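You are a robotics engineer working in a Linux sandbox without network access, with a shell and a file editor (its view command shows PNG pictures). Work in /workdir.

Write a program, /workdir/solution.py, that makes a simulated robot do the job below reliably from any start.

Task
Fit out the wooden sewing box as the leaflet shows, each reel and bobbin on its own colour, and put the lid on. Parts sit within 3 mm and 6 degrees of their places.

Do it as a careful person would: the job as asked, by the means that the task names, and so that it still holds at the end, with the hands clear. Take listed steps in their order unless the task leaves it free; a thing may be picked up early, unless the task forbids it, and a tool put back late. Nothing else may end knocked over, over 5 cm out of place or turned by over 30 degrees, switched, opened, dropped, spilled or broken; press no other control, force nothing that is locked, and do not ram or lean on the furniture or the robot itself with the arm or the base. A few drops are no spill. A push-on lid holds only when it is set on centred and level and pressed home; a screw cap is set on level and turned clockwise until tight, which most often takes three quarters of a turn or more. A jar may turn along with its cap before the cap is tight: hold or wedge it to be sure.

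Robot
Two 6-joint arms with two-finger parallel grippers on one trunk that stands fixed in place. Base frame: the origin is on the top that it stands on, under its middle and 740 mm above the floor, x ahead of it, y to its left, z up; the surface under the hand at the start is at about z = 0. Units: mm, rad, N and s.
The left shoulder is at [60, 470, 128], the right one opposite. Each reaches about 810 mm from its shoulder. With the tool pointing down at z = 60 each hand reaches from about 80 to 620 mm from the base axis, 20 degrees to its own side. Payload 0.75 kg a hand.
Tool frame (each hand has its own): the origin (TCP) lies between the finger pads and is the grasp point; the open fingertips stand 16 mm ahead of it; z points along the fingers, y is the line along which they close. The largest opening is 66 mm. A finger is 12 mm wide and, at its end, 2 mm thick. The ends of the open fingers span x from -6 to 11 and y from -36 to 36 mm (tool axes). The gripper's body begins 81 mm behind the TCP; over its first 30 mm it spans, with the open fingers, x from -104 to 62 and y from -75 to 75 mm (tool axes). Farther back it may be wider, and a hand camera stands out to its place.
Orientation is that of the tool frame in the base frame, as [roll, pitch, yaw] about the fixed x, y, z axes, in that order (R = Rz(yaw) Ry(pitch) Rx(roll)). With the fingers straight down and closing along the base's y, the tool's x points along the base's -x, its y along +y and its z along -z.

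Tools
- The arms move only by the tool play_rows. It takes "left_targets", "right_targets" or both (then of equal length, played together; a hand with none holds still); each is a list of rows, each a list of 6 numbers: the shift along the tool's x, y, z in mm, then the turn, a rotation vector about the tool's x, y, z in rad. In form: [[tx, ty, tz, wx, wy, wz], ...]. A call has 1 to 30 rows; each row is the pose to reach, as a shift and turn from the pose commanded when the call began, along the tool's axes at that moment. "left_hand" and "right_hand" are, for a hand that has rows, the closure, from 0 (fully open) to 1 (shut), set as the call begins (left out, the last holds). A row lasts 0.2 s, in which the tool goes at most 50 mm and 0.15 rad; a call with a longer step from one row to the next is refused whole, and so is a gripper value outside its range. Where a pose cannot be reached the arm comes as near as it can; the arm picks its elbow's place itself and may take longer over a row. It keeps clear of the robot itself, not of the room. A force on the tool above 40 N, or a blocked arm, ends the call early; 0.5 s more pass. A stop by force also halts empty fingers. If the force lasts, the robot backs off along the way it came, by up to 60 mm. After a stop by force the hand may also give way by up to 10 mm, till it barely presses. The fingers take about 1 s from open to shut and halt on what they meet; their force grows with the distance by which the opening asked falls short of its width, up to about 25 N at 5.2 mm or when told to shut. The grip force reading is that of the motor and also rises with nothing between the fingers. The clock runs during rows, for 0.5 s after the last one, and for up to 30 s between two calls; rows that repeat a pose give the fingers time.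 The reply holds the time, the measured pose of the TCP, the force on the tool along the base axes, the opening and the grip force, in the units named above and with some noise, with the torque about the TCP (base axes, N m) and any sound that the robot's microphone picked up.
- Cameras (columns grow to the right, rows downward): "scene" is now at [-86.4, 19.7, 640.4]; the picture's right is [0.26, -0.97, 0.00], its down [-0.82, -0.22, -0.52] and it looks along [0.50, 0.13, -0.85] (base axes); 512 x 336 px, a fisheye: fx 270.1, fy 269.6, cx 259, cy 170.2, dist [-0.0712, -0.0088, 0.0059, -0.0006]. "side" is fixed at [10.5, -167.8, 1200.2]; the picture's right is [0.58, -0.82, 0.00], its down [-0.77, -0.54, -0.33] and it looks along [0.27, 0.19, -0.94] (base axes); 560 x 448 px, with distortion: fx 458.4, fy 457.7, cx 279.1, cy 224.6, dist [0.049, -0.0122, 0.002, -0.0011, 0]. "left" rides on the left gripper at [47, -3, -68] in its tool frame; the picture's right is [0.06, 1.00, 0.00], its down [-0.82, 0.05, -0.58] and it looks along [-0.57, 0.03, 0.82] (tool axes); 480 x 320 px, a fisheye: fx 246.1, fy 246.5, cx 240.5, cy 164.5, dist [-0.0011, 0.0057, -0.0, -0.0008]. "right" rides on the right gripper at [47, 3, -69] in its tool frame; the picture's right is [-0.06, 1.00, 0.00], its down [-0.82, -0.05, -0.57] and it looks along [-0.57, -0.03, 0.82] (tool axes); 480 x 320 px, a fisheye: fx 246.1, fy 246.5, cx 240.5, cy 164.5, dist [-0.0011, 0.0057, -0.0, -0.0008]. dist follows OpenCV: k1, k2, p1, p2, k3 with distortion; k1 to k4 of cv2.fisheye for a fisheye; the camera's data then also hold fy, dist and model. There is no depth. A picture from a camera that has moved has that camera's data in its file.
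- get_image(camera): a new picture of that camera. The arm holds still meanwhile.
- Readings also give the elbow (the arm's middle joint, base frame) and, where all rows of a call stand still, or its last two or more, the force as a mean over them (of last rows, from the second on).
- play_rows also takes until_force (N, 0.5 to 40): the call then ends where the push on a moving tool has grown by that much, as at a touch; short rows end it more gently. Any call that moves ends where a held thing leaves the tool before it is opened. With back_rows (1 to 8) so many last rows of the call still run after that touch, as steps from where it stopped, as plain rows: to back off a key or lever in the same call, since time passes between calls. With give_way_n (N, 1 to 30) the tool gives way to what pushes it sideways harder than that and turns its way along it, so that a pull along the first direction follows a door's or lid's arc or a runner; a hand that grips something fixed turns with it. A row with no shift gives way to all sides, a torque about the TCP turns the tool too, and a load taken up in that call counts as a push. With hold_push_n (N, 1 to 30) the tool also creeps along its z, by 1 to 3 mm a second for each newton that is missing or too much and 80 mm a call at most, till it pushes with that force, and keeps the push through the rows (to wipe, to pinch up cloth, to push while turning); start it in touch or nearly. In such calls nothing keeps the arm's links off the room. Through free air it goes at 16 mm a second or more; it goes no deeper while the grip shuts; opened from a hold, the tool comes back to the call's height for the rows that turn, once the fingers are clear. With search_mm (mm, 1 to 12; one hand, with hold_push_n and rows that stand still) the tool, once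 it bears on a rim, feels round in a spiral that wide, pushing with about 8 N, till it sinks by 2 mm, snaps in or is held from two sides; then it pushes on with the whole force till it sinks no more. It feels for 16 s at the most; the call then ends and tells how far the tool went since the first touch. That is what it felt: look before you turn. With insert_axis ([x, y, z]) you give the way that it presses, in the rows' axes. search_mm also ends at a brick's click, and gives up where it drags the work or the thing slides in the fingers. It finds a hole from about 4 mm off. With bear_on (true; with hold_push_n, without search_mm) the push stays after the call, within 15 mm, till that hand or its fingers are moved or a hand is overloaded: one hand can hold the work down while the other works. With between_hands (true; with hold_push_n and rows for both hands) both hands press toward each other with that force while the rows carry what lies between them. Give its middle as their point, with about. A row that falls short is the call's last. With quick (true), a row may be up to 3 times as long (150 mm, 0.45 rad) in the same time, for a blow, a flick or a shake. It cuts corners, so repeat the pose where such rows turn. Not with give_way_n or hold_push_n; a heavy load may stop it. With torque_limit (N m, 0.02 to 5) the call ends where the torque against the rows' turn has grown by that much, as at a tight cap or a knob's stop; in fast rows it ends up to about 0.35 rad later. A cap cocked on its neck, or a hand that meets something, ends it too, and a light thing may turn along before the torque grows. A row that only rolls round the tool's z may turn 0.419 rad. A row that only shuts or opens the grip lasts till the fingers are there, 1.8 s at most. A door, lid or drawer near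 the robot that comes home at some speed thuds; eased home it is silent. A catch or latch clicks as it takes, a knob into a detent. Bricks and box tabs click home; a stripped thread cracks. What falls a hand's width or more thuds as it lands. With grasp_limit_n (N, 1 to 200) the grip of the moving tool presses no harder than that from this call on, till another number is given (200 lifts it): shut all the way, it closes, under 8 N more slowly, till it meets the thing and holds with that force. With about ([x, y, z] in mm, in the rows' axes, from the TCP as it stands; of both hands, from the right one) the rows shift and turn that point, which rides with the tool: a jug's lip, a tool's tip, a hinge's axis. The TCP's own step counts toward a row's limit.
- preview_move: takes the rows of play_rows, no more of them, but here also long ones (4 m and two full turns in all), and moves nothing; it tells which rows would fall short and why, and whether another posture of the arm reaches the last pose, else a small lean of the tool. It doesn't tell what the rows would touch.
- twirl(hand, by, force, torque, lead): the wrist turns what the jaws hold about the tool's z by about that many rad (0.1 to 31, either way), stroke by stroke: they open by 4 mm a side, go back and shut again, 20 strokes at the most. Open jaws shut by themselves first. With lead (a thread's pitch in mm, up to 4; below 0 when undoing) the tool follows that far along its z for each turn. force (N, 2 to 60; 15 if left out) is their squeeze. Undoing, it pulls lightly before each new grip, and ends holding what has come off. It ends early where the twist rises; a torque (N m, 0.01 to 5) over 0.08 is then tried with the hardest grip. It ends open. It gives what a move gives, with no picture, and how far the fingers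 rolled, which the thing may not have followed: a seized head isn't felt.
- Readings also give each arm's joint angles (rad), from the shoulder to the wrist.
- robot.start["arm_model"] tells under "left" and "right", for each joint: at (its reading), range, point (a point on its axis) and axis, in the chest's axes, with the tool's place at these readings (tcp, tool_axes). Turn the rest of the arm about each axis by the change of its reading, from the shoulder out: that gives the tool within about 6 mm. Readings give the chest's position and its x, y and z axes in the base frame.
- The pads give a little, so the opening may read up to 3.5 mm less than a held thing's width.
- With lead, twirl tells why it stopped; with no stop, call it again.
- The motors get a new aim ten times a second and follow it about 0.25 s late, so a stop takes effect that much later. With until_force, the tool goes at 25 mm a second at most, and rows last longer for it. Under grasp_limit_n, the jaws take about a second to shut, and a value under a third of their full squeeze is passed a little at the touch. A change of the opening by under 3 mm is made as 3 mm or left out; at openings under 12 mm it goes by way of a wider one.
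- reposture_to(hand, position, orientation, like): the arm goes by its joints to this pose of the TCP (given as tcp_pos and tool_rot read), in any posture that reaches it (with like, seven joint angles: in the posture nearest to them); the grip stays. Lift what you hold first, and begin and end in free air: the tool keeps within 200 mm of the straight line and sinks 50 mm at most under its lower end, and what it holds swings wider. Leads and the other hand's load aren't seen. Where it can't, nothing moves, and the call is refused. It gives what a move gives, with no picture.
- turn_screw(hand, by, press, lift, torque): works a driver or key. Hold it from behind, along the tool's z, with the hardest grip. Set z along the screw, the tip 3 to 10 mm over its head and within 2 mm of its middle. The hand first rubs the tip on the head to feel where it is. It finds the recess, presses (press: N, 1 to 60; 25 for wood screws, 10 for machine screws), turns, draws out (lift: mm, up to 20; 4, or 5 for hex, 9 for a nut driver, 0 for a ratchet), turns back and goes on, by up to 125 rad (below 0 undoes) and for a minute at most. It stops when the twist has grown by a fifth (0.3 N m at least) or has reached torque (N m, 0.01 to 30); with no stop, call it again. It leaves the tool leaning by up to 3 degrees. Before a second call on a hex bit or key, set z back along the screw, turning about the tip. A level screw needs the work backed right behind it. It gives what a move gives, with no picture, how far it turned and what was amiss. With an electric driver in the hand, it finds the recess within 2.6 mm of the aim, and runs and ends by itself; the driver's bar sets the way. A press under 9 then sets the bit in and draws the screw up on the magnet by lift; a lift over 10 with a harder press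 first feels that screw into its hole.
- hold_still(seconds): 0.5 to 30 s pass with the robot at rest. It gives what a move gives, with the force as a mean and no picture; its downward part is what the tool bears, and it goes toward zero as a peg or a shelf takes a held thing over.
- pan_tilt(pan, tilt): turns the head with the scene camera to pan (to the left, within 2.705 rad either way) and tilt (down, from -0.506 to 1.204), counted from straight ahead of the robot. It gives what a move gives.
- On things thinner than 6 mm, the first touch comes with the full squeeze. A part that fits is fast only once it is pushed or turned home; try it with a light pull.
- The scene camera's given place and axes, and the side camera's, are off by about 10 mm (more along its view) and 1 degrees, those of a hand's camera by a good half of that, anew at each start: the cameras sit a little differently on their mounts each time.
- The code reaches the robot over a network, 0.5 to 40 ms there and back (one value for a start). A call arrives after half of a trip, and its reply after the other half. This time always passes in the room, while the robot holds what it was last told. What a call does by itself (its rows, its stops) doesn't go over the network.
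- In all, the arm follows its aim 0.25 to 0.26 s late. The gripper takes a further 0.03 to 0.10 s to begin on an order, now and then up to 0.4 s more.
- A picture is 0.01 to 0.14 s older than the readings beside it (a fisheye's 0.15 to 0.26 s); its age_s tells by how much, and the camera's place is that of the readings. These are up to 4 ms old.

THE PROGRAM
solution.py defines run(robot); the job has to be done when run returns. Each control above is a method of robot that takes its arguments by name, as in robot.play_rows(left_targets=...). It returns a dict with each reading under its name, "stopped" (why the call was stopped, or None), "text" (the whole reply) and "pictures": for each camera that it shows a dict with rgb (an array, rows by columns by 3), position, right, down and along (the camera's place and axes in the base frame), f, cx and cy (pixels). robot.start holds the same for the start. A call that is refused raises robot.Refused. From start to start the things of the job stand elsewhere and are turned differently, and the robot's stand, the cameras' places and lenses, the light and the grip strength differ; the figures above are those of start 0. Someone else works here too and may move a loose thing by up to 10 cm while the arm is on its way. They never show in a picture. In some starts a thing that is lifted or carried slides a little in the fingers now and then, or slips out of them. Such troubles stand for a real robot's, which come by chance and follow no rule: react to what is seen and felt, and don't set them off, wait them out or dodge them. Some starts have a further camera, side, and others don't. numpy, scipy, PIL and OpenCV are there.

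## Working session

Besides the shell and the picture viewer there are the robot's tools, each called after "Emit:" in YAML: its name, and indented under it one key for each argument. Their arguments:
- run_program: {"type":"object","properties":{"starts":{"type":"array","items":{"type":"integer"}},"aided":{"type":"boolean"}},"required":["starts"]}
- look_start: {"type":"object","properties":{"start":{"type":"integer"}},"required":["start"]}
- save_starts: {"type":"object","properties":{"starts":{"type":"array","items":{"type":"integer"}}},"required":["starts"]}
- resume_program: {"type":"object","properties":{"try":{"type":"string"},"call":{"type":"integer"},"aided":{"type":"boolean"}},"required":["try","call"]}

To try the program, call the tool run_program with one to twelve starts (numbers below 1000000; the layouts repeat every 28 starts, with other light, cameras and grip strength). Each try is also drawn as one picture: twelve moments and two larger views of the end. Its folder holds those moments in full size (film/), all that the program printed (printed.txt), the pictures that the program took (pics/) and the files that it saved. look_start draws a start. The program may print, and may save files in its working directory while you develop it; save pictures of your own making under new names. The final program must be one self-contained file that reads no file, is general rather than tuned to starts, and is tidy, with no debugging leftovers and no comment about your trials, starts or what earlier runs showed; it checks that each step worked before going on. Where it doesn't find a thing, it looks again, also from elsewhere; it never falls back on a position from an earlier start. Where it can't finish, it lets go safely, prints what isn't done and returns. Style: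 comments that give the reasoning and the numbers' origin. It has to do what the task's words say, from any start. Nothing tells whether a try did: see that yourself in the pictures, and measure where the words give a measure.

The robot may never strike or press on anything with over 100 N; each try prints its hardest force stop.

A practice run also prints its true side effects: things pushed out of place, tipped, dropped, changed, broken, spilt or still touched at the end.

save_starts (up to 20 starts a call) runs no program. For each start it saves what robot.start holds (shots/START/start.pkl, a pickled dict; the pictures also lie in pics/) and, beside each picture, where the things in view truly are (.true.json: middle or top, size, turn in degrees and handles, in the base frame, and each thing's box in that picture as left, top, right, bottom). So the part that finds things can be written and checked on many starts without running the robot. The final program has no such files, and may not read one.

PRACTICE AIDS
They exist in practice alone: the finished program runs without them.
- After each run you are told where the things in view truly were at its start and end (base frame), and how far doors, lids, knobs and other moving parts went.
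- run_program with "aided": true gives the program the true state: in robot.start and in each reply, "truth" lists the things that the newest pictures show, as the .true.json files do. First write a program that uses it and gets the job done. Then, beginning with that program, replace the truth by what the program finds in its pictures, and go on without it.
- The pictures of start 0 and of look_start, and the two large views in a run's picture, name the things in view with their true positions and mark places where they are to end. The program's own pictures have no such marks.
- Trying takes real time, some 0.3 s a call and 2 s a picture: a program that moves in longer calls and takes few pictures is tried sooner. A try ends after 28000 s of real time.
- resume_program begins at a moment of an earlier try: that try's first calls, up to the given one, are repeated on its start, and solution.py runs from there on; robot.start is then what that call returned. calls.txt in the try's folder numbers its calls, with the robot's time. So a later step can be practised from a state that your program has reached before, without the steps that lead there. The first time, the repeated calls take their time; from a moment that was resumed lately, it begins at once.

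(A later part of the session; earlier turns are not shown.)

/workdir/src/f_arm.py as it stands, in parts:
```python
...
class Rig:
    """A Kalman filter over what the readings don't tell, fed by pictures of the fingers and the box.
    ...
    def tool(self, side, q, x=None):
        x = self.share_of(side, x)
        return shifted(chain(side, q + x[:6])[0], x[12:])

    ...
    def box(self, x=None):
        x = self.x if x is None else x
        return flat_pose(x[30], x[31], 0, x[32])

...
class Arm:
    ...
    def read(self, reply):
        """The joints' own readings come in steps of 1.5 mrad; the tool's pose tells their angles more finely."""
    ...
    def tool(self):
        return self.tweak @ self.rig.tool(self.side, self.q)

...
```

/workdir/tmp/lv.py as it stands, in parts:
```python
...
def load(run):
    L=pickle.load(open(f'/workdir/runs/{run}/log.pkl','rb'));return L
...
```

```bash
cd /workdir; cat src/f_arm.py; cat src/e_things.py
```

```text
# ----------------------------------------------------------------------------------------------
# Calibration: where the hands truly are
# ----------------------------------------------------------------------------------------------
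class Rig:
    """A Kalman filter over what the readings don't tell, fed by pictures of the fingers and the box.

    For each arm: six joint offsets, the error of the camera's mount, a shift of the base; then the
    box's x, y and heading. The first spreads are those that the task gives for these errors."""
    FIRST = {"left": 0, "right": 15}

    def __init__(self):
        arm = [0.015] * 3 + [0.035] * 3 + [4.0] * 3 + [0.008] * 3 + [1.5] * 3
        self.x, self.P = np.zeros(33), np.diag(np.square(arm + arm + [1.0, 1.0, 1.0]))

    def share_of(self, side, x=None):
        return (self.x if x is None else x)[self.FIRST[side]:][:15]

    def tool(self, side, q, x=None):
        x = self.share_of(side, x)
        return shifted(chain(side, q + x[:6])[0], x[12:])

    def joints(self, side, T):
        """The readings at which the tool is truly at T (one pose or many)."""
        x, T = self.share_of(side), T.copy()
        T[..., :3, 3] -= x[12:]
        return joints_for(side, T) - x[:6]

    def mount(self, side, x=None):
        x = self.share_of(side, x)
        return CAMERA[side] @ pose(x[6:9], rot(x[9:12]))

    def camera(self, side, q, x=None):
        return self.tool(side, q, x) @ self.mount(side, x)

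    def box(self, x=None):
        x = self.x if x is None else x
        return flat_pose(x[30], x[31], 0, x[32])

    def put_box(self, T, spread):
        self.x[30:], self.P[30:], self.P[:, 30:] = (*T[:2, 3], heading(T)), 0, 0
        self.loosen_box(spread)

    def loosen_box(self, spread):
        """The box may have slid by this many mm, at its middle or at its ends."""
        self.P[30:, 30:] += np.diag(np.square([spread, spread, spread / 140]))

    def slope(self, misfit, x):
        base = misfit(x)
        return base, np.stack([(misfit(x + d) - base) / 1e-5 for d in np.eye(33) * 1e-5], 1)

    def surprise(self, misfit, noise):
        r, J = self.slope(misfit, self.x)
        return r @ np.linalg.solve(J @ self.P @ J.T + noise, r)

    def learn(self, misfit, noise):
        """Take in that misfit(x) is zero within the covariance noise."""
        x = self.x
        for _ in range(2):
            r, J = self.slope(misfit, x)
            gain = self.P @ J.T @ np.linalg.inv(J @ self.P @ J.T + noise)
            x = self.x - gain @ (r + J @ (self.x - x))
        keep = np.eye(33) - gain @ J
        self.x, self.P = x, keep @ self.P @ keep.T + gain @ noise @ gain.T


# ----------------------------------------------------------------------------------------------
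# One arm
# ----------------------------------------------------------------------------------------------
FULL_OPENING = 66.0
# A finger's corners in the tool's axes, y counted outward from its pad: the blade, then the knuckle.
BLADE = np.array([(8.5, 0, 16.5), (-1.7, 0, 16.5), (8.5, 2, 16.5), (-1.7, 2, 16.5),
                  (-26, 6.8, -50), (19, 5.5, -36), (19, 25.5, -36), (-24, 28, -45)])
KNUCKLE = np.array([(x, y, z) for x, z in ((17, -31), (23, -38), (25, -48), (19, -70), (-26, -70), (-26, -50))
                    for y in (6, 30)])


class Trouble(Exception):
    """A step did not go as planned."""


# A freak picture or pose may upset the arithmetic: that is handled like any other step that fails.
FAULTS = (Trouble, ValueError, cv2.error)


class Arm:
    def __init__(self, robot, rig, side):
        self.robot, self.rig, self.side = robot, rig, side
        self.tweak, self.mate, self.plan = np.eye(4), None, None
        # What the hand holds, and that thing's pose in the tool's axes: now, and as first measured.
        self.held, self.hold, self.first_hold = None, np.eye(4), np.eye(4)
        self.read(robot.start)
        self.aim = self.q.copy()
        self.way, self.rested, self.synced = np.zeros(6), 3, False

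    def read(self, reply):
        """The joints' own readings come in steps of 1.5 mrad; the tool's pose tells their angles more finely."""
        side = self.side
        coarse = np.array(reply[side + "_joint angles"])[JOINTS] * SENSE[side]
        R = Rotation.from_euler("xyz", reply[side + "_tool_rot"]).as_matrix()
        fine = joints_for(side, pose(reply[side + "_tcp_pos"], R))
        self.q = fine if norm(fine - coarse) < 0.03 else coarse
        self.width, self.force = reply[side + "_grip_width"], np.array(reply[side + "_force"])

    @property
    def tool(self):
        return self.tweak @ self.rig.tool(self.side, self.q)

    def joints(self, T):
        return self.rig.joints(self.side, inv(self.tweak) @ T)

    def lag(self, q, way):
        """How far the joints stay off their aim after moving forward (way 1) or back (way -1)."""
        # In mrad, from the readings. The shoulder's sag and friction grow as the elbow swings out.
        out = ELBOW_OUT * np.cos(q[1]) + UPPER_ARM * np.sin(q[1])
        middle = np.array([0.5, 14 + 0.05 * out, 6.5, 0, 0.5, 0.5])
        half = np.array([2.4, 15.5 + 0.019 * out, 7.3, 2.6, 4.2, 2.6])
        return (middle - half * way) / 1000

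    def sync(self):
        """Give the arm an aim outright: rows count from the last aim, which a stop leaves unknown.

        If the robot refuses, where the arm stands is taken for its aim till after the next move."""
        self.aim = self.q - self.lag(self.q, 0)
        T = chain(self.side, self.aim)[0]
        try:
            self.read(self.robot.reposture_to(
                hand=self.side, position=T[:3, 3].tolist(),
                orientation=Rotation.from_matrix(T[:3, :3]).as_euler("xyz").tolist(),
                like=np.insert(self.aim * SENSE[self.side], 2, 0).tolist()))
            self.synced = True
        except self.robot.Refused:
            self.synced = False

    def play(self, aims, **options):
        """Aim the joints at each of these angles in turn, a row each."""
        # Twenty rows of 0.14 rad keep a call's turn under the half turn that a rotation vector can tell.
        for i in range(0, len(aims), 20):
            part, back = aims[i:i + 20], inv(chain(self.side, self.aim)[0])
            rows = [gap(back @ chain(self.side, q)[0], np.eye(4)).tolist() for q in part]
            try:
                reply = self.robot.play_rows(**{self.side + "_targets": rows}, **options)
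            except self.robot.Refused as refusal:
                raise Trouble(str(refusal))
            self.read(reply)
            self.mate.read(reply)
            # A picture is up to 0.26 s old and the arm 0.25 s late: three still rows make up for that.
            same = [np.array_equal(q, part[-1]) for q in [self.aim, *part]]
            self.aim, self.rested = part[-1], sum(same) - 1 + (self.rested if all(same) else 0)
            if reply["stopped"] or "out of reach" in reply["text"]:
                self.sync()
                self.mate.sync()
                raise Trouble(reply["stopped"] or "the arm was held back")
        if not self.synced:
            self.sync()

    def follow(self, path, speed, rest=0, bias=0.0, **options):
        """Go through closely spaced joint angles, at most speed mm a row, leading each joint by its lag."""
        path = np.array(path)
        if not np.isfinite(path).all():
            raise Trouble("the pose is out of reach")
        poses = [chain(self.side, q)[0] for q in path]
        steps = np.array([gap(b, a) for a, b in zip(poses, poses[1:])])
        cost = np.r_[0, np.cumsum(np.maximum(norm(steps[:, :3], axis=1) / speed, norm(steps[:, 3:], axis=1) / 0.12))]
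        at = np.linspace(0, cost[-1], int(cost[-1]) + 2)
        path = np.stack([np.interp(at, cost, path[:, j]) for j in range(6)], 1)
        aims = [self.aim]
        for before, q in zip(path, path[1:]):
            moves = np.abs(q - before) > 3e-4
            self.way = np.where(moves, np.sign(q - before), self.way)
            aim = q - self.lag(q, self.way) - bias
            d = gap(chain(self.side, aim)[0], chain(self.side, aims[-1])[0])
            n = int(max(norm(d[:3]) / 46, norm(d[3:]) / 0.14)) + 1
            aims += list(np.linspace(aims[-1], aim, n + 1)[1:])
        self.play(aims[1:] + aims[-1:] * rest, **options)

    def line(self, T, speed=30, rest=0, **options):
        """Go straight to T. What the joints now lag by more than expected, they are taken to keep."""
        here = self.tool
        d = gap(T, here)
        n = int(max(norm(d[:3]) / 10, norm(d[3:]) / 0.05)) + 2
        path = self.joints(np.array([step(here, d * k) for k in np.linspace(0, 1, n)]))
        bias = np.clip(self.q - self.aim - self.lag(self.q, self.way), -0.004, 0.004)
        self.follow(path, speed, rest, bias / 2, **options)

    def come_down(self, T, way=UP):
        """Go to T by way of 7 mm above it: that takes up the joints' friction as creeping down will need it."""
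        self.line(shifted(T, 7 * way), 20)
        self.line(T, 8, 3)

    def creep(self, frame, goal, stride=1.0, sway=0.0):
        """Lower a frame that rides with the tool onto goal, steering by the readings after each stride.

        With sway it circles that many mm off its line, to find an opening that it bears on.
        Returns False if it is held up by 6 mm, which comes to a push of some 10 N."""
        top = (self.tool @ frame)[2, 3] - goal[2, 3]
        wanted, count = raised(goal, top), int(max(top, 0) / stride) + 1
        for k in range(1, count + 1):
            here, before = self.tool @ frame, wanted
            miss = gap(before, here)
            if miss[2] < -6:
                return False
            wanted = shifted(goal, (sway * np.cos(0.9 * k), sway * np.sin(0.9 * k), top * (1 - k / count)))
            # Each new aim comes with a random error of 0.4 mm, so only part of a miss is made up for.
            d = self.joints(wanted @ inv(frame)) - self.joints(before @ inv(frame)) + np.linalg.solve(
                jacobian(self.side, self.q, here[:3, 3]), miss * (0.4, 0.4, 0.2, 0.2, 0.2, 0.4))
            if not np.isfinite(d).all():
                raise Trouble("the pose is out of reach")
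            # A joint that turns back has to take up its friction first; those that bear weight keep going one way.
            way = np.where(np.abs(d) > 3e-4, np.sign(d), self.way)
            d += (0.45, 0, 0, 0.45, 0, 0.45) * (self.lag(self.q, self.way) - self.lag(self.q, way))
            self.way = way
            self.play([self.aim + np.clip(d, -0.04, 0.04)])
        return True

    def reaches(self, T, straight=True):
        """Whether the robot lets the tool go straight to T, or get there at all: it keeps the arm off its own parts."""
        row = gap(inv(chain(self.side, self.aim)[0]) @ chain(self.side, self.joints(T))[0], np.eye(4))
        if not np.isfinite(row).all():
            return False
        text = self.robot.preview_move(**{self.side + "_targets": [row.tolist()]})["text"]
        return ("short by" if straight else "no clear posture") not in text

    def opened(self, width):
        """The argument that sets the fingers' opening in a move."""
        return {self.side + "_hand": float(np.clip(1 - width / FULL_OPENING, 0, 1))}

    def grip(self, width):
        self.play([self.aim], **self.opened(width))

    def holds(self):
        """Whether the opening suits the planned grasp: it reads up to 3.5 mm less than what is held."""
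        return max(self.plan.span - 5, 1.2) < self.width < self.plan.span + 2

    def fingers(self, points):
        """Points given for one finger, on both, in the tool's axes."""
        return [(points + (0, self.width / 2, 0)) * (1, k, 1) for k in (-1, 1)]

    def look(self):
        """A picture from the hand's camera, with the fingers masked out."""
        if self.rested < 3:
            self.play([self.aim] * (3 - self.rested))
        view = View(self.robot.get_image(camera=self.side)["pictures"][self.side])
        view.q, view.T = self.q, self.tweak @ self.rig.camera(self.side, self.q)
        hidden = np.zeros((view.h, view.w), np.uint8)
        for corners in self.fingers(BLADE) + self.fingers(KNUCKLE):
            P = (corners[:, None, None] + np.linspace(0, 1, 5)[:, None] * (corners - corners[:, None])[:, :, None])
            uv = view.pixels(apply(inv(self.rig.mount(self.side)), P.reshape(-1, 3)))
            cv2.fillConvexPoly(hidden, cv2.convexHull(np.round(uv).astype(np.int32)), 1)
        view.lens, view.free = view.free, view.free & (cv2.dilate(hidden, np.ones((3, 3))) == 0)
        return view

    def learn_mount(self, view):
        """Find the camera's place on the hand from the two long edges of each finger. Returns whether they show."""
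        P, D, change = [], [], []
        for a, b, inward in (((-1.9, 0.05, 16), (-12.85, 3.1, -14), -1), ((8.4, 2.1, 16), (14.3, 15.5, -14), 1)):
            ends = self.fingers(np.array([a, b], float))
            for k, (a, b) in zip((-1, 1), ends):
                P.append(a + np.outer(np.linspace(0.05, 0.9, 25), b - a))
                D.append(np.tile(unit(b - a), (25, 1)))
                change.append(np.tile(k * inward * (tone(TABLE) - tone(BLACK)), (25, 1)))
        own = copy.copy(view)
        own.T, own.free = self.rig.mount(self.side), view.lens
        edges = Edges(own, np.vstack(P), np.vstack(D), np.vstack(change))

        def contrast(fit):
            """The faint edge between two faces of a finger suits as well, but its outline is twice as strong."""
            uv, _, across = edges.where(fit.T)
            across = tone(view.sample(uv + 2.5 * across)) - tone(view.sample(uv - 2.5 * across))
            return np.maximum((across * edges.change)[:, 0].reshape(4, -1).mean(1), 0).prod()

        # Along its view the camera may sit 15 mm off.
        begins = [edges.slid(pose(own.T[:3, 2] * depth), 27) for depth in range(-16, 17, 4)]
        fit = max((Fit(lambda T: [edges], np.eye(4), information(5, 0.008), (10, 6, 4, 2), T) for T in begins), key=contrast)
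        if fit.share > 0.8:
            seen = inv(own.T) @ fit.T
            self.rig.learn(lambda x: gap(self.rig.mount(self.side, x) @ seen, np.eye(4)),
                           np.linalg.inv(fit.info + information(50, 0.1)) + np.linalg.inv(information(0.3, 0.001)))
        return fit.share > 0.8


# ----------------------------------------------------------------------------------------------
# The kit. Sizes in mm, as measured in hand-camera pictures; z = 0 is each thing's underside.
# ----------------------------------------------------------------------------------------------
COLOURS = {"yellow": (200, 160, 45), "green": (72, 114, 65), "blue": (66, 80, 122), "red": (160, 55, 47)}
# Places in the box, as the leaflet shows them: x along it, y toward the side with the reels.
FLOOR, BLOCK_TOP, POST_TOP, LINER_TOP, RIM = 10.3, 38.0, 29.7, 62.1, 67.7
REEL_PEGS = {"yellow": (-68, 44), "green": (68, 44), "blue": (108, 44), "red": (-108, 44)}
BOBBIN_PINS = {"yellow": (19, 63), "green": (-19, 25), "blue": (19, 25), "red": (-19, 63)}
TAPE_RING, CUSHION_RING, NEEDLE_SOCKET, THIMBLE_POST = (88, -44), (-88, -44), (20, -44), (-20, -44)


def box_shape():
    s, slot = Shape(), 2.15
    s.block((-135, 135), (-91, 91), (2.7, FLOOR), FELT, edges=False).solid((-135, 135), (-91, 91), (0, FLOOR))
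    for k in (-1, 1):
        s.block((-140, 140), sorted((k * 90.7, k * 96)), (2.7, RIM), WOOD, 0.5)
        s.block(sorted((k * 134.7, k * 140)), (-90.7, 90.7), (2.7, RIM), WOOD, 0.5)
        for x in ((-134.7, -44 - slot), (-44 + slot, 44 - slot), (44 + slot, 134.7)):
            s.block(x, sorted((k * 86, k * 90.7)), (FLOOR, LINER_TOP), WOOD, 0.5)
        for y in ((-86, -slot), (slot, 86)):
            s.block(sorted((k * 130, k * 134.7)), y, (FLOOR, LINER_TOP), WOOD, 0.5)
        # The slots for the dividers lie in shadow.
        for x in (-44, 44):
            s.block((x - slot, x + slot), sorted((k * 86.1, k * 90.7)), (FLOOR, 59), DIM, 0.5, False)
        s.block(sorted((k * 130.1, k * 134.7)), (-slot, slot), (FLOOR, 59), DIM, 0.5, False)
        for x, y, top in ((130, 86, LINER_TOP), (135, 91, RIM)):
            s.solid((-140, 140), (k * y, k * 96), (0, top)).solid((k * x, k * 140), (-96, 96), (0, top))
    s.block((-38, 38), (6, 82), (FLOOR, BLOCK_TOP), WOOD, 0.45).solid((-38, 38), (6, 82), (0, BLOCK_TOP))
    for colour, (x, y) in REEL_PEGS.items():
        s.turned(x, y, [(17.1, FLOOR + 0.2), (5.3, FLOOR + 0.2)], COLOURS[colour])
        s.turned(x, y, [(2.8, FLOOR), (2.8, 42.3), (1.6, 43.8), (0, 43.8)], WOOD).post(x, y, (0, 44), 3)
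    for colour, (x, y) in BOBBIN_PINS.items():
        s.turned(x, y, [(13.7, BLOCK_TOP + 0.2), (4.3, BLOCK_TOP + 0.2)], COLOURS[colour])
        s.turned(x, y, [(2.3, BLOCK_TOP), (2.3, 50.8), (1.3, 51.8), (0, 51.8)], BRASS).post(x, y, (0, 52), 3)
    for place, inner, outer, top in ((TAPE_RING, 25.35, 29.1, 18.4), (CUSHION_RING, 25.35, 29.1, 18.4),
                                     (NEEDLE_SOCKET, 10.25, 13.45, 30.3)):
        s.turned(*place, [(outer, FLOOR), (outer, top), (inner, top), (inner, FLOOR)], WOOD, 0.45)
        s.post(*place, (0, top), outer)
    s.turned(*THIMBLE_POST, [(11.9, FLOOR), (11.9, POST_TOP), (5, POST_TOP), (5, 46.8), (0, 46.8)], WOOD, 0.5)
    return s.post(*THIMBLE_POST, (0, POST_TOP), 12).post(*THIMBLE_POST, (0, 47), 5)


def rack_shape():
    s, colour = Shape(), (185, 150, 100)
    s.block((-75, 75), (-48, 48), (0, 8), colour, 0.55).solid((-75, 75), (-48, 48), (0, 8))
    for x in (-55, 55):
        for y in ((-48, -34.4), (-29.6, -2.4), (2.4, 29.6), (34.4, 48)):
            s.block((x - 8, x + 8), y, (8, 26), colour, 0.55)
        s.solid((x - 8, x + 8), (-48, 48), (0, 26))
    return s


def board_shape():
    """The board that the bobbins come on, with its row of pins, row of pegs, post and ring."""
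    s, colour = Shape(), (215, 182, 126)
    s.block((-104, 104), (-123, 123), (0, 8), colour, 0.55).solid((-104, 104), (-123, 123), (0, 8))
    for x, y, r, top in [(x, y, 2, top) for x, top in ((8, 24), (71, 22)) for y in (-90, -30, 30, 90)] + [(-61, 27, 3.5, 22)]:
        s.turned(x, y, [(r, 8), (r, top), (0, top)], WOOD, 0.45).post(x, y, (0, top), r + 0.5)
    return s.turned(-62, -22, [(12.7, 8), (12.7, 24), (10.2, 24), (10.2, 8)], WOOD, 0.4).post(-62, -22, (0, 24), 13)


def leaflet_shape():
    """The card, drawn lying flat, with its pictures; LEAFLET_LEAN stands it up, facing along -x."""
    s, dark, pale = Shape(), (115, 85, 50), (165, 135, 105)
    s.block((-208, 208), (4, 305), (-2, 0), PAPER).solid((-208, 208), (0, 305), (-40, 0))
    for u, v, colour in (((-168, -96), (197, 247), dark), ((-33, 37), (197, 247), pale), ((99, 169), (197, 247), pale),
                         ((-168, -96), (109, 159), pale), ((-64, 69), (102, 163), pale), ((99, 169), (109, 159), pale),
                         ((-168, -98), (21, 72), pale), ((-42, 48), (25, 87), dark), ((86, 186), (16, 84), dark),
                         ((-196, 107), (279, 297), (140, 128, 112))):
        s.block(u, v, (0, 0.01), colour)
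    return s


class Part(Shape):
    """A shape that gets picked up and fitted.

    width: between the pads. holds: places (x, z) on it for the pads, the best first.
    Heights above its seat: at gate it can catch on the box, under free it is past that, at drop it is let go.
    clear: a score above which a picture surely shows it."""

    def __init__(self, width, height, colour, holds, gate, free, drop, half_length=0.0):
        super().__init__()
        self.width, self.height, self.holds, self.half_length = width, height, holds, half_length
        self.colour, self.gate, self.free, self.clear = colour, gate, free, 0.75
        self.round, self.flat, self.flips, self.topples = not half_length, width < 10, False, 90 * DEG
        # The poses, in its seat's axes, in which it may be let go. A wide part leaves the fingers
        # little room: if need be it is let go higher, or leaning.
        self.leaves = [pose(UP * drop)] + [pose(UP * (drop + 4), rot(np.array(w) * 5 * DEG)) for w in (
            (0, 0, 0), (1, 1, 0), (1, -1, 0), (-1, 1, 0), (-1, -1, 0)) if width > 40]
        if self.round:
            self.post(0, 0, (0, height), width / 2)

    def outline(self, profile, colour, shade=0.6):
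        return self.turned(0, 0, profile, colour, shade)


def reel_shape(colour):
    s = Part(28, 44, colour, [(0, 35), (0, 27)], gate=33.5, free=29, drop=3)
    s.flips = True
    for z, k in ((0, 1), (44, -1)):
        s.outline([(3.25, z), (4.4, z)], WOOD).outline([(4.4, z), (11.3, z)], colour)
        s.outline([(11.3, z), (13.9, z + k * 0.5), (13.9, z + k * 3.05), (12.95, z + k * 3.05)], WOOD, 0.7)
    return s.outline([(3.25, 0), (3.25, 44)], DIM).outline([(12.95, 3.05), (12.95, 40.95)], colour, 0.5)


def bobbin_shape(colour):
    s = Part(20.4, 12, colour, [(0, 10)], gate=13.8, free=9.5, drop=3)
    s.flips = True
    s.outline([(2.9, 12), (10.15, 12), (10.15, 11), (9.65, 11), (9.65, 1), (10.15, 1)], colour, 0.6)
    return s.outline([(10.15, 1), (10.15, 0), (2.9, 0)], colour, 0.4).outline([(2.9, 0), (2.9, 12)], DIM)


def tape_shape():
    s = Part(48.5, 21, (215, 125, 136), [(0, 18.5)], gate=8.1, free=14, drop=5.5)
    s.outline([(0, 0), (22, 0), (24.25, 1.7), (24.25, 17.1), (20.8, 20.5), (7.7, 20.5)], s.colour, 0.7)
    return s.outline([(7.7, 20.5), (7.7, 21), (0, 21)], (215, 205, 185))


def needle_case_shape():
    s = Part(17.5, 50.5, (95, 68, 45), [(0, 40), (0, 31)], gate=20, free=15, drop=3)
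    s.dull = True
    s.outline([(0, 0), (7.3, 0), (8.6, 1.5), (8.6, 31), (8.75, 31)], s.colour, 0.7)
    s.outline([(8.75, 31), (8.75, 34)], BRASS, 0.8)
    return s.outline([(8.75, 34), (8.75, 45.8), (7.3, 49), (0, 50.5)], s.colour, 0.7)


def thimble_shape():
    s = Part(18, 22, (195, 185, 168), [(0, 14)], gate=17, free=12, drop=2)
    s.shiny, s.topples, s.clear = True, 96 * DEG, 0.62
    s.outline([(8.3, 0), (9.6, 0), (9.5, 2), (6.5, 20.8), (0, 22)], s.colour, 0.58)
    return s.outline([(8.3, 0), (5.5, 20), (0, 20)], (50, 46, 42))


def pincushion_shape():
    s = Part(48.6, 34.5, (145, 47, 44), [(0, 19.5), (0, 24)], gate=8.1, free=14, drop=5)
    s.outline([(0, 0), (12, 0), (17.5, 2.5), (21, 5.5), (23, 9), (24.3, 14), (24.3, 18), (23.6, 22), (22, 27),
               (19.5, 30), (16.5, 32), (12, 33.7), (7.1, 34.5)], s.colour, 0.8)
    return s.outline([(7.1, 34.5), (0, 34.5)], (65, 90, 58))


def divider_shape(half_length, notches, notched_above):
    holds = [(x, 36.5) for x in (0, -20, 20, -35, 35, -55, 55, -66, 66) if not notched_above or abs(abs(x) - 44) > 15]
    colour = (185, 150, 100)
    s = Part(4, 44, colour, holds, gate=51.8, free=50.3, drop=0, half_length=half_length)
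    whole, cut = ((0, 22), (22, 44)) if notched_above else ((22, 44), (0, 22))
    s.block((-half_length, half_length), (-2, 2), whole, colour, 0.55)
    ends = [-half_length, *[x + k * 2.3 for x in notches for k in (-1, 1)], half_length]
    for x in zip(ends[::2], ends[1::2]):
        s.block(x, (-2, 2), cut, colour, 0.55)
    return s.solid((-half_length, half_length), (-2, 2), (0, 44))


def lid_shape():
    colour = (200, 150, 90)
    s = Part(28, 36, colour, [(0, 26)], gate=5.6, free=4.1, drop=0, half_length=134)
    for k in (-1, 1):
        s.block((-134, 134), sorted((k * 69.9, k * 89.8)), (0, 7), colour, 0.5)
        s.block(sorted((k * 114, k * 134)), (-69.9, 69.9), (0, 7), colour, 0.5)
    s.block((-11, 11), (-69.9, 69.9), (0, 7), colour, 0.5).solid((-134, 134), (-90, 90), (0, 7)).post(0, 0, (0, 37), 14)
    return s.outline([(7, 7), (7, 13.2), (12.4, 19), (14.1, 24), (13.9, 29), (11.2, 34.2), (0, 36)], (75, 45, 28), 0.8)


BOX, RACK, BOARD, LEAFLET, LID = box_shape(), rack_shape(), board_shape(), leaflet_shape(), lid_shape()
LONG_DIVIDER, SHORT_DIVIDER = divider_shape(133.8, (-44, 44), True), divider_shape(89.8, (0,), False)
LYING_DIVIDER = [pose((0, 22 * k, 2), rot((k * np.pi / 2, 0, 0))) for k in (1, -1)]
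LEAFLET_LEAN = pose(R=rot((0, 0, -np.pi / 2)) @ rot((60 * DEG, 0, 0)))


class Thing:
    """A shape in the room at the pose T (None while unknown), perhaps with a seat in the box.

    score: how well a hand camera's picture last bore that pose out. last: where it was before it went missing."""

    def __init__(self, name, shape, seat=None):
        self.name, self.shape, self.seat = name, shape, seat
        self.T, self.last, self.taken_at, self.score, self.not_at = None, None, None, 0.0, []
        self.seated = self.handled = False

    def lose(self):
        self.last = self.last if self.T is None else self.T
        self.T, self.seated, self.score = None, False, 0.0

    @property
    def middle(self):
        return apply(self.T, (0, 0, self.shape.height / 2))


def kit():
    """The things to fit, in the leaflet's order."""
    things = [Thing("long divider", LONG_DIVIDER, flat_pose(0, 0, FLOOR))]
    things += [Thing("short divider", SHORT_DIVIDER, flat_pose(x, 0, FLOOR, np.pi / 2)) for x in (-44, 44)]
    things += [Thing(c + " reel", reel_shape(COLOURS[c]), flat_pose(*p, FLOOR)) for c, p in REEL_PEGS.items()]
    things += [Thing(c + " bobbin", bobbin_shape(COLOURS[c]), flat_pose(*p, BLOCK_TOP)) for c, p in BOBBIN_PINS.items()]
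    return things + [Thing("tape measure", tape_shape(), flat_pose(*TAPE_RING, FLOOR)),
                     Thing("needle case", needle_case_shape(), flat_pose(*NEEDLE_SOCKET, FLOOR)),
                     Thing("thimble", thimble_shape(), flat_pose(*THIMBLE_POST, POST_TOP)),
                     Thing("pincushion", pincushion_shape(), flat_pose(*CUSHION_RING, FLOOR)),
                     Thing("lid", LID, flat_pose(0, 0, LINER_TOP))]
```

```bash
cd /workdir; sed -n 244,312p src/k_find.py; cat tmp/t14.py; cat tmp/ed.py; cat tmp/lv.py
```

```text
    def confirm(self, view, thing, scene, others):
        """Whether the view shows a part where it was. One that it should show and doesn't is given up."""
        if self.in_view(view, thing.shape, thing.T, scene + others) < 0.85:
            return False
        score, T = self.judge(view, thing, [thing.T], 16, scene)[0]
        if score < thing.shape.clear:
            score, T = max((score, T), self.judge(view, thing, self.resting_poses(thing, thing.middle), 16, scene)[0], key=lambda j: j[0])
        note("check", thing.name, score, thing.score)
        if score > thing.shape.clear - 0.3:
            thing.T = T if score > thing.score - 0.1 else thing.T
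            thing.score = min(0.9, max(score, thing.score) + 0.02)
        else:
            thing.score -= 0.2
            if thing.score < thing.shape.clear - 0.3:
                thing.lose()
        return score > thing.shape.clear

    def notice(self, view, but=(), in_box=()):
        """Check all that should be in a picture, and search it for parts that are missing or have moved.

        Only the things in_box are sought in the box as well: its shadows would pass for the dull ones."""
        room, eye = self.room, view.T[:3, 3]
        for thing in (room.rack, room.board, room.leaflet, room.kit[-1]):
            if thing.T is not None and not thing.seated and thing not in but:
                self.check_large(view, thing)
        held = [arm.held for arm in self.arms.values()]
        parts = [t for t in room.kit if t.shape.round and not t.seated and t not in but and t not in held]
        scene, ground, inside = self.backdrop(view, parts)
        sure = [thing for thing in parts if thing.T is not None and self.confirm(
            view, thing, scene, [(t.shape, t.T) for t in parts if t.T is not None and t is not thing])]
        offers = []
        for thing in [t for t in parts if t not in sure and t.score < 0.85 and not t.shape.shiny]:
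            places = [self.place_of(view, uv, scene) for uv in blobs(view, ground | inside & (thing in in_box), thing.shape)]
            places = [p for p in places if p is not None and not any(t.score > 0.82 and norm(
                np.cross(t.middle - eye, unit(p - eye))) < 0.6 * max(t.shape.width, t.shape.height) for t in parts)]
            offers += [(*self.judge(view, thing, self.resting_poses(thing, place), thing.shape.width / 3 + 6, scene)[0], thing)
                       for place in places[:3]]
        for offer in sorted(offers, key=lambda o: -o[0]):
            self.accept(*offer, parts)
        for thing in [t for t in parts if t.shape.shiny and t not in sure]:
            scene, ground, inside = self.backdrop(view, [thing])
            places = [self.place_of(view, uv, scene) for uv in glints(view, ground | inside & (thing in in_box))]
            for place in [p for p in places if p is not None][:4]:
                score, T = self.judge(view, thing, self.resting_poses(thing, place), 15, scene)[0]
                middle = apply(T, (0, 0, thing.shape.height / 2))
                if room.distances(middle[None, None], np.zeros(1), [thing], [(room.feet, np.eye(4))]).min() > 2.5:
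                    self.accept(score, T, thing, ())

    def accept(self, score, T, thing, parts):
        """Take T for a part's pose if that is its best so far, and better than what else was thought to be there."""
        middle = apply(T, (0, 0, thing.shape.height / 2))
        rivals = [t for t in parts if t.T is not None and norm(t.middle - middle) < (t.shape.width + thing.shape.width) * 0.45]
        if score > max([thing.shape.clear - 0.15] + [t.score for t in (thing, *rivals)]) \
                and all(norm(middle - place) > 15 for place in thing.not_at):
            note("found", thing.name, score, middle.round(), lean(T))
            for rival in rivals:
                rival.lose()
            thing.T, thing.score = T, score

    def close_views(self, point, distance=200, slant=38):
        """Pictures of a point from one side after another, each by the nearer arm if that can."""
        for turn in (0.9, -0.9, 0.0, 1.9, -1.9, np.pi):
            for arm in sorted(self.arms.values(), key=lambda a: norm(point - SHOULDER[a.side])):
                if not arm.held:
                    poses = [camera_pose(point, bearing(arm.side, point) + turn + aside, (slant + more) * DEG, distance + farther)
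                             for farther in (0, 40, 90) for more in (0, -14, 12, -28) for aside in (0, 0.3, -0.3)]
                    self.park(arm.mate)
                    view = self.go_and_look(arm, poses)
                    if view:
exec(open('tmp/lv.py').read())
for r,i,k in (('036_start98',204,-1),('036_start99',65,2),('036_start4',49,1)):
  L=load(r)['log']
  for j in (i-1,i):
    e=L[j];room=logroom(e)
    for t,s in zip(room.kit,e['seated']): t.seated=s
    for kk,T in e['walls'].items(): room.walls[kk]=Thing('wall',WALL);room.walls[kk].T=T
    th=room.kit[k];goal=seat_goals(room,th)[0];print(r,j,e['held'],e['side'],'hold',e['hold'][:3,3],rotvec(e['hold'])/DEG)
    for a in (0,np.pi):
        T=goal@flat_pose(0,0,0,a)@inv(e['hold']);q=room.rig.joints(e['side'],T);ql=room.rig.joints(e['side'],above(T,goal))
        d=room.hand_distances(e['side'],T[None],q[None],hand_balls(opening_to_leave(th.shape.width)),[th])
        print('  ',T[:3,3],T[:3,2],q,ql,slack(e['side'],q),slack(e['side'],ql),d.min(),d.argmin())
def sub(f,a,b,n=1):
    f='/workdir/src/'+f+'.py';s=open(f).read();assert a in s,(f,a);open(f,'w').write(s.replace(a,b) if n==0 else s.replace(a,b,n))
def cut(f,a,b,new):
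    f='/workdir/src/'+f+'.py';s=open(f).read();i=s.index(a);j=s.index(b,i) if b else len(s);open(f,'w').write(s[:i]+new+s[j:])
from dev import *
def load(run):
    L=pickle.load(open(f'/workdir/runs/{run}/log.pkl','rb'));return L
def logview(e,x=None):
    rig=Rig();rig.x=e['x'] if x is None else x
    p=dict(e['pic'])
    if p['rgb'].ndim<3: p['rgb']=cv2.imdecode(p['rgb'],1)
    a=Arm.__new__(Arm);a.rig=rig;a.side=e['side'];a.tweak=e.get('tweak',np.eye(4));a.width=e['width'];a.q=e['q'];a.rested=3;a.robot=Fake({});a.robot.pics={a.side:p};v=a.look();v.rig=rig;v.arm=a;a.q=e['q'];return v
def logroom(e):
    rig=Rig();rig.x=e['x'];room=Room(rig)
    for t,(n,T) in zip((room.rack,room.board,room.leaflet,*room.kit),e['things']): t.T=T
    return room
def crop(v,scene,p,h=56,s=3,sp=2,others=[]):
    im=overlay(v,scene,s,spacing=sp,others=others);uv=(v.project(np.array(p,float))+.5)*s
    return cv2.getRectSubPix(im,(2*h*s,2*h*s),tuple(map(float,uv)))[::-1,::-1]
```

```bash
cd /workdir; ls runs | grep 036; grep -n "^\[lid\|lid" runs/036_start98/notes.txt | tail -70 | cut -c1-220
```

```text
036_start100
036_start107
036_start111
036_start112
036_start113
036_start114
036_start115
036_start116
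036_start4
036_start96
036_start98
036_start99
3:  2 lid 0.74
20: 13 lid 0.93
28: 15 large lid 40 0.51 0.45 218 0.99 [-1.1  2.2]
35: 17 large lid 40 0.70 0.53 210 0.96 [-1.5 -1.8]
67: 22 large lid 40 0.88 0.77 340 0.98 [1.5 1.9]
447:201 == lid right seat 3.31 [ 304.9 -375.7    0. ] 0.00
448:202 refit lid 332 0.98 [-1.  -1.1  0.6]
449:203 refit lid 348 0.87 [-0.5  0.6 -0.1]
453:204 TROUBLE Trouble('there is no room for the hand as it holds the lid')
456:205 TROUBLE Trouble('there is no room for the hand as it holds the lid')
459:206 TROUBLE Trouble('there is no room for the hand as it holds the lid')
462:207 TROUBLE Trouble('there is no room for the hand as it holds the lid')
```

```bash
cd /workdir; grep -n "refused" runs/036_start98/notes.txt; sed -n 440,480p runs/036_start98/notes.txt | cut -c1-200; ./py tmp/t14.py
```

```text
437:201 preview refused 0.80
438:201 preview refused 1.34
439:201 preview refused 1.52
440:201 preview refused 1.65
441:201 preview refused 1.68
442:201 preview refused 2.13
443:201 preview refused 2.18
444:201 preview refused 2.68
445:201 preview refused 2.95
446:201 preview refused 2.96
201 preview refused 1.65
201 preview refused 1.68
201 preview refused 2.13
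201 preview refused 2.18
201 preview refused 2.68
201 preview refused 2.95
201 preview refused 2.96
201 == lid right seat 3.31 [ 304.9 -375.7    0. ] 0.00
202 refit lid 332 0.98 [-1.  -1.1  0.6]
203 refit lid 348 0.87 [-0.5  0.6 -0.1]
203 grasp [-0.3 -0.2 -0.5] 27.10
204 load 292 0.09 0.88 [ -6.1   0.5   3.1  -1.7 -15.3  -1.7] w 27.10
204 spin inf [inf]
204 TROUBLE Trouble('there is no room for the hand as it holds the lid')
205 load 277 0.83 0.83 [-0.7  0.1  0.2 -0.1 -1.6 -0.2] w 27.10
205 spin inf [inf]
205 TROUBLE Trouble('there is no room for the hand as it holds the lid')
206 load 275 0.84 0.84 [-0.8  0.1  0.2 -0.1 -1.9 -0.2] w 27.10
206 spin inf [inf]
206 TROUBLE Trouble('there is no room for the hand as it holds the lid')
207 load 275 0.84 0.84 [-0.8  0.1  0.2 -0.1 -1.9 -0.2] w 27.10
207 spin inf [inf]
207 TROUBLE Trouble('there is no room for the hand as it holds the lid')
208 load 277 0.84 0.84 [-0.8  0.1  0.2 -0.1 -1.9 -0.2] w 27.10
208 spin 0.04 [0.]
209 load 275 0.84 0.84 [-0.6  0.1  0.3 -0.1 -1.8 -0.2] w 27.10
209 TROUBLE Trouble('the arm was held back')
036_start98 203 lid right hold [16.35  0.02 30.74] [-167.7   -22.01   48.3 ]
   [260.49  37.2   96.82] [-0.21  0.49 -0.85] [ 1.03  0.48  1.42  0.58  0.93 -1.24] [ 1.03  0.46  1.38  0.55  0.99 -1.2 ] 0.28600979926084613 0.28600979926084613 27.416690826416016 43
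   [258.53  41.82  96.82] [ 0.21 -0.49 -0.85] [1.32  nan  nan  nan  nan  nan] [1.32  nan  nan  nan  nan  nan] -1.0 -1.0 -50.0 0
036_start98 204 lid right hold [10.23  0.54 33.8 ] [-175.99  -19.79   26.13]
   [259.5   39.53  97.42] [-0.09  0.28 -0.96] [ 1.12  0.56  1.22  0.24  1.13 -0.92] [ 1.12  0.54  1.16  0.24  1.2  -0.91] 0.19799324752968706 0.19799324752968706 27.660011291503906 43
   [259.51  39.49  97.42] [ 0.09 -0.28 -0.96] [1.26  nan  nan  nan  nan  nan] [1.26  nan  nan  nan  nan  nan] -1.0 -1.0 -50.0 0
036_start99 64 short divider right hold [ 5.57 -0.11 51.7 ] [   0.36 -148.03   -0.11]
   [317.69  -4.51  57.1 ] [ 0.53  0.02 -0.85] [ 1.25  0.57  1.42 -0.62  1.05  1.56] [ 1.25  0.49  1.31 -0.56  1.2   1.45] 0.07340054288682141 0.07340054288682141 5.789070129394531 6
   [362.96  -3.06  57.1 ] [-0.53 -0.02 -0.85] [0.85  nan  nan  nan  nan  nan] [0.85  nan  nan  nan  nan  nan] -1.0 -1.0 -50.0 0
036_start99 65 short divider right hold [ 1.87 -1.48 47.83] [   0.2  -141.34   -0.09]
   [311.86  -3.3   48.81] [ 0.62  0.02 -0.78] [ 1.3   0.58  1.48 -0.78  1.02  1.73] [ 1.3   0.49  1.39 -0.71  1.16  1.59] 0.023621905385501574 0.023621905385501574 -4.465688705444336 6
   [368.76  -4.23  48.81] [-0.62 -0.02 -0.78] [0.82  nan  nan  nan  nan  nan] [0.82  nan  nan  nan  nan  nan] -1.0 -1.0 -50.0 0
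036_start4 48 short divider left hold [22.97 -0.36 45.03] [-179.52   -0.08    0.25]
   [256.86  89.98  55.39] [-0.   -0.01 -1.  ] [-1.09  0.34  1.69 -0.01  1.08  2.13] [-1.09  0.26  1.57 -0.01  1.29  2.13] 0.23054817247998804 0.23054817247998804 9.452170372009277 43
   [302.36  85.85  55.39] [ 0.    0.01 -1.  ] [-1.01  0.43  1.56  0.    1.14 -0.94] [-1.01  0.36  1.43  0.    1.34 -0.94] 0.3091117134279533 0.3091117134279533 0.8313538432121277 12
036_start4 49 short divider left hold [23.91  0.09 45.81] [175.55   0.97 -30.75]
   [272.68  86.88  61.49] [-0.34  0.06 -0.94] [-0.95  0.53  1.41 -0.25  1.44  2.31] [-0.95  0.46  1.28 -0.25  1.63  2.27] 0.365905862123593 0.365905862123593 -1.8312772512435913 43
   [286.74  88.83  61.49] [ 0.34 -0.06 -0.94] [-1.16  0.28  1.81  0.37  0.87 -1.31] [-1.16  0.19  1.69  0.32  1.06 -1.23] 0.1571719681540149 0.1571719681540149 -1.8312772512435913 43
```

```bash
cd /workdir; ls runs/036_start98; grep -n -i "preview" runs/036_start98/calls.txt | tail -32 | cut -c1-400; cat devtail.py | head -80
```

```text
calls.txt
film
film.png
log.pkl
notes.txt
pics
printed.txt
solution.py
976:976 1030.8 s preview_move
1025:1025 1086.8 s preview_move
1026:1026 1086.8 s preview_move
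1028:1028 1088.6 s preview_move
1043:1043 1102.3 s preview_move
1058:1058 1117.7 s preview_move
1059:1059 1117.7 s preview_move
1061:1061 1119.1 s preview_move
1099:1099 1166.4 s preview_move
1100:1100 1166.5 s preview_move
1101:1101 1166.7 s preview_move
1102:1102 1166.7 s preview_move
1103:1103 1166.9 s preview_move
1104:1104 1167.0 s preview_move
1105:1105 1167.2 s preview_move
1106:1106 1167.2 s preview_move
1107:1107 1167.4 s preview_move
1108:1108 1167.4 s preview_move
1109:1109 1167.7 s preview_move
1110:1110 1167.7 s preview_move
1111:1111 1167.9 s preview_move
1112:1112 1167.9 s preview_move
1113:1113 1168.2 s preview_move
1114:1114 1168.2 s preview_move
1115:1115 1168.4 s preview_move
1116:1116 1168.4 s preview_move
1117:1117 1168.6 s preview_move
1118:1118 1168.7 s preview_move
1119:1119 1168.9 s preview_move
1120:1120 1168.9 s preview_move
1123:1123 1175.4 s preview_move
1154:1154 1198.3 s preview_move

_look=Arm.look
def look_logged(a):
    real=a.robot
    class F:
        def get_image(s,camera): s.o=real.get_image(camera=camera);return s.o
        def play_rows(s,**k): return real.play_rows(**k)
    f=a.robot=F()
    try: v=_look(a)
    finally: a.robot=real
    p=dict(f.o['pictures'][a.side]);p['rgb']=cv2.imencode('.jpg',p['rgb'],[1,97,cv2.IMWRITE_JPEG_SAMPLING_FACTOR,cv2.IMWRITE_JPEG_SAMPLING_FACTOR_444])[1]
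    J=JOB[0]
    LOG.append(dict(side=a.side,pic=p,tag=TAG[0],q=a.q,aim=a.aim,width=a.width,x=a.rig.x.copy(),tweak=a.tweak,force=a.force,truth=f.o.get('truth'),hold=a.hold,held=a.held and a.held.name,
        things=[(t.name,t.T) for t in (J.room.rack,J.room.board,J.room.leaflet,*J.room.kit)],seated=[t.seated for t in J.room.kit],walls={k:w.T for k,w in J.room.walls.items()},other=(a.mate.q,a.mate.width)));return v
Arm.look=look_logged;JOB=[]
_hv=Finder.head_view
HEAD=[]
def hv(s):
    v=_hv(s);HEAD.append(copy.copy(v));HEAD[-1].smooth=HEAD[-1].others=None;HEAD[-1]=HEAD[-1].__dict__;return v
Finder.head_view=hv
_init=Worker.__init__
def init_logged(s,robot): _init(s,robot);JOB.append(s)
Worker.__init__=init_logged
def from_truth(room,tr):
    by={t.name:t for t in room.kit}
    for t in tr:
        n=t['name'];c=np.array(t['centre'],float);yaw=t['yaw']*DEG
        if 'box' in n: room.rig.put_box(flat_pose(c[0],c[1],0,yaw),5);continue
        if n=='long divider':
            T=flat_pose(c[0],c[1],8,yaw);by[n].T=T;room.rack.T=T@flat_pose(0,32,-8)
            for th,y in zip(room.kit[1:3],(32,64)): th.T=T@flat_pose(0,y)
            continue
        if n=='short divider': continue
        th=by[n.replace(' cotton','').replace(' plastic','').replace('round ','').replace('silver ','')]
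        R=rot((0,0,yaw+np.pi/2))@rot((0,t.get('tilt',0)*DEG,0));th.T=pose(c-R[:,2]*th.shape.height/2,R)
    a,b=by['red bobbin'].T[:3,3],by['blue bobbin'].T[:3,3];d=b-a;m=(a+b)/2
    room.board.T=flat_pose(m[0],m[1],0,np.arctan2(d[1],d[0])-np.pi/2)@flat_pose(-8,0)
_run=globals().get('run')
def run(robot):
    t0=time.process_time()
    try: (globals().get('run2') or _run)(robot)
    finally:
        pickle.dump(dict(log=LOG,head=HEAD,start=robot.start),open('log.pkl','wb'));open('notes.txt','w').write('\n'.join(NOTES)+'\n');print('cpu',round(time.process_time()-t0),'pictures',len(LOG))
```

```bash
cd /workdir; cat > tmp/t15.py <<'E'
exec(open('tmp/lv.py').read())
import glob,re,collections
for d in sorted(glob.glob('runs/03[3-6]_start*')):
    try: N=open(d+'/notes.txt').read().split('\n')
    except: continue
    c=collections.Counter(int(l.split()[0]) for l in N if 'preview refused' in l)
    if not c: continue
    L=load(d[5:])['log']
    for i,n in c.items():
        e=L[i-1];rig=Rig();rig.x=e['x'];o='left' if e['side']=='right' else 'right'
        nxt=[l for l in N if l.startswith('%3d ==' % i)]
        print(d[5:],i,n,e['side'],rig.tool(e['side'],e['q'])[:3,3].round(),o,rig.tool(o,e['other'][0])[:3,3].round(),nxt[:1], rig.box()[:2,3].round())
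E
./py tmp/t15.py
```

```text
033_start0 47 1 left [314.  75.  96.] right [197. -42. 183.] [' 47 == short divider right seat 8.12 [308.8 -78.5   8. ] 0.00'] [239.  83.]
033_start0 75 1 left [278. -61. 110.] right [ 319. -420.  241.] [' 75 == short divider left hand 52.15 [331.7 -48.5   8.2] 1.13'] [239.  82.]
033_start0 82 1 right [288. -80.  57.] left [317. 422. 241.] [' 82 == short divider right hand 35.21 [330.7 -48.3   9.3] 1.15'] [239.  82.]
033_start10 106 1 right [261. -86.  99.] left [319. 423. 242.] ['106 == red bobbin left seat 7.62 [358.8 215.6  14.1] 0.01'] [324. -33.]
033_start13 76 3 right [430. -94.  35.] left [319. 421. 242.] [' 76 == green reel left seat 1.28 [165.6 362.1  -0.1] 0.03'] [224.  19.]
033_start13 82 4 left [195. 361. 132.] right [ 318. -420.  242.] [' 82 == green reel left table 8.59 [174.4 358.7  13.8] 1.58'] [224.  19.]
033_start4 215 4 left [257.  90.  96.] right [265. -41. 185.] ['215 == short divider right seat 8.19 [ 275.9 -175.5    8. ] 0.00'] [277.  46.]
033_start6 78 2 left [314.  11.  95.] right [ 319. -420.  248.] [' 78 == tape measure left seat 6.78 [186.1 531.6   0.1] 0.03'] [253.  -6.]
034_start102 110 3 right [322. -70. 160.] left [320. 421. 235.] ['110 == green bobbin left seat 3.45 [313.4 327.7  14.7] 0.01'] [283. -13.]
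034_start102 124 13 right [323. -73. 160.] left [322. 424. 238.] ['124 == red bobbin left seat 16.77 [306.  213.2   7.9] 0.03'] [283. -13.]
034_start105 122 1 right [299. -54. 158.] left [318. 419. 240.] ['122 == tape measure left seat 16.69 [162.6 346.3   0.4] 0.00'] [246.  44.]
034_start107 188 1 left [206. 441. 132.] right [ 317. -424.  242.] ['188 == thimble left seat 4.89 [209.2 442.2   0.1] 0.03'] [218.  47.]
034_start108 167 23 left [399. -57.  92.] right [ 318. -421.  247.] ['167 == pincushion right table 12.38 [400.  -59.8   0.6] 0.01'] [223.  56.]
034_start109 127 11 right [264. -73. 160.] left [321. 421. 241.] ['127 == green bobbin left seat 9.86 [352.8 390.7   8.1] 0.01'] [269.  27.]
034_start109 181 2 left [248.  73. 162.] right [ 320. -423.  241.] ['181 == lid right seat 1.05 [ 473.2 -402.7    0. ] 0.00'] [269.  26.]
034_start110 155 7 right [392. -52. 162.] left [319. 422. 239.] ['155 == green bobbin left seat 4.52 [301.1 338.1  14.9] 0.01'] [316.  14.]
034_start110 168 8 right [353. -47. 161.] left [315. 420. 241.] ['168 == red bobbin left seat 8.55 [303.5 217.5  14.4] 0.01'] [316.  14.]
034_start110 220 10 left [331.  53. 194.] right [ 316. -421.  243.] ['220 == lid right seat 2.47 [ 468.4 -416.6    0. ] 0.00'] [316.  14.]
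034_start111 130 1 right [283. -53. 160.] left [320. 420. 239.] ['130 == blue bobbin left seat 6.53 [363.  396.    8.6] 0.02'] [287.   4.]
034_start96 128 4 left [323.  95.  98.] right [369. -29. 188.] ['128 == short divider right seat 10.56 [ 249.1 -176.3    8. ] 0.00'] [359.  60.]
034_start96 312 4 right [349. -82. 142.] left [316. 420. 239.] ['312 == needle case left seat 1.41 [198.8 485.4  -0. ] 0.00'] [359.  55.]
034_start96 341 1 left [370.  96. 193.] right [ 314. -423.  243.] ['341 == lid right seat 3.26 [ 318.3 -397.     0. ] 0.00'] [359.  56.]
034_start99 204 4 left [317.  89.  96.] right [344. -41. 187.] ['204 == short divider right seat 7.72 [ 275.3 -173.5    8. ] 0.00'] [337.  42.]
034_start99 313 2 right [314. -89. 141.] left [317. 421. 239.] ['313 == needle case left seat 0.29 [502.  306.1  -0.6] 0.00'] [339.  42.]
034_start99 333 11 left [294.  58.  98.] right [ 319. -421.  240.] ['333 == pincushion left table 13.11 [174.7 556.3   0.7] 0.02'] [339.  43.]
034_start99 344 2 left [413.  69. 160.] right [ 318. -422.  246.] ['344 == pincushion left table 13.73 [173.6 555.9   1.9] 0.01'] [339.  43.]
034_start99 358 3 left [353.  83. 194.] right [ 318. -422.  246.] ['358 == lid right seat 2.62 [ 481.7 -377.5    0. ] 0.00'] [339.  43.]
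036_start107 123 8 left [382. -35.  93.] right [ 315. -423.  245.] ['123 == blue reel right seat 0.53 [381.5 -36.9  -0.4] 0.01'] [217.  48.]
036_start112 44 1 left [303.  77.  98.] right [196. -46. 183.] [' 44 == short divider right seat 8.06 [308.7 -80.2   8. ] 0.00'] [239.  83.]
036_start112 100 3 left [352. 118.  95.] right [ 318. -423.  239.] ['100 == red reel left seat 3.38 [154.3 358.8  -0.1] 0.02'] [239.  83.]
036_start112 173 7 left [157.  43. 164.] right [ 317. -420.  240.] ['173 == lid right seat 5.95 [ 357.9 -401.     0. ] 0.00'] [238.  83.]
036_start114 112 9 right [309. -51. 161.] left [317. 418. 243.] ['112 == green bobbin left seat 4.51 [356.8 384.5  14.8] 0.03'] [272.  53.]
036_start114 170 2 left [289.  90. 197.] right [ 318. -421.  243.] ['170 == lid right seat 1.70 [ 435.1 -428.3    0. ] 0.00'] [272.  53.]
036_start115 120 11 right [327. -63. 159.] left [317. 421. 242.] ['120 == green bobbin left seat 9.13 [354.3 338.9   8.6] 0.05'] [287. -10.]
036_start115 133 7 right [330. -70. 160.] left [318. 422. 241.] ['133 == red bobbin left seat 12.58 [351.4 212.6   8.1] 0.03'] [286. -10.]
036_start115 151 1 right [ 267. -141.  142.] left [317. 422. 241.] ['151 == needle case left seat 2.53 [177.5 375.8  -0.3] 0.00'] [287. -10.]
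036_start116 60 4 left [258.  89.  98.] right [230. -34. 185.] [' 60 == short divider right seat 8.01 [ 274.9 -174.9    8. ] 0.00'] [276.  44.]
036_start116 88 1 left [326. 101.  97.] right [ 319. -421.  242.] [' 88 == green reel left seat 2.07 [192.7 429.5   8.1] 0.04'] [276.  44.]
036_start116 171 3 left [294.  82. 192.] right [ 317. -422.  243.] ['171 == lid right seat 1.78 [ 334.4 -382.3    0. ] 0.00'] [276.  44.]
036_start4 63 4 left [260.  91.  95.] right [262. -42. 183.] [' 63 == short divider right seat 8.02 [ 274.  -175.2    8. ] 0.00'] [276.  44.]
036_start4 93 2 left [326. 101.  97.] right [ 319. -420.  243.] [' 93 == green reel left seat 1.97 [191.3 430.    8.1] 0.04'] [276.  44.]
036_start4 180 2 left [353.  62. 158.] right [ 318. -421.  245.] ['180 == lid right seat 1.41 [ 333.8 -382.6    0. ] 0.00'] [276.  44.]
036_start96 296 3 right [361. -83. 143.] left [319. 420. 239.] ['296 == needle case left seat 1.47 [198.5 487.2  -0.1] 0.01'] [376.  55.]
036_start98 201 10 left [276.  76. 195.] right [ 317. -422.  243.] ['201 == lid right seat 3.31 [ 304.9 -375.7    0. ] 0.00'] [259.  39.]
036_start99 62 4 left [316.  84.  94.] right [310. -42. 190.] [' 62 == short divider right seat 8.80 [ 276.5 -172.1    8. ] 0.00'] [339.  40.]
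```

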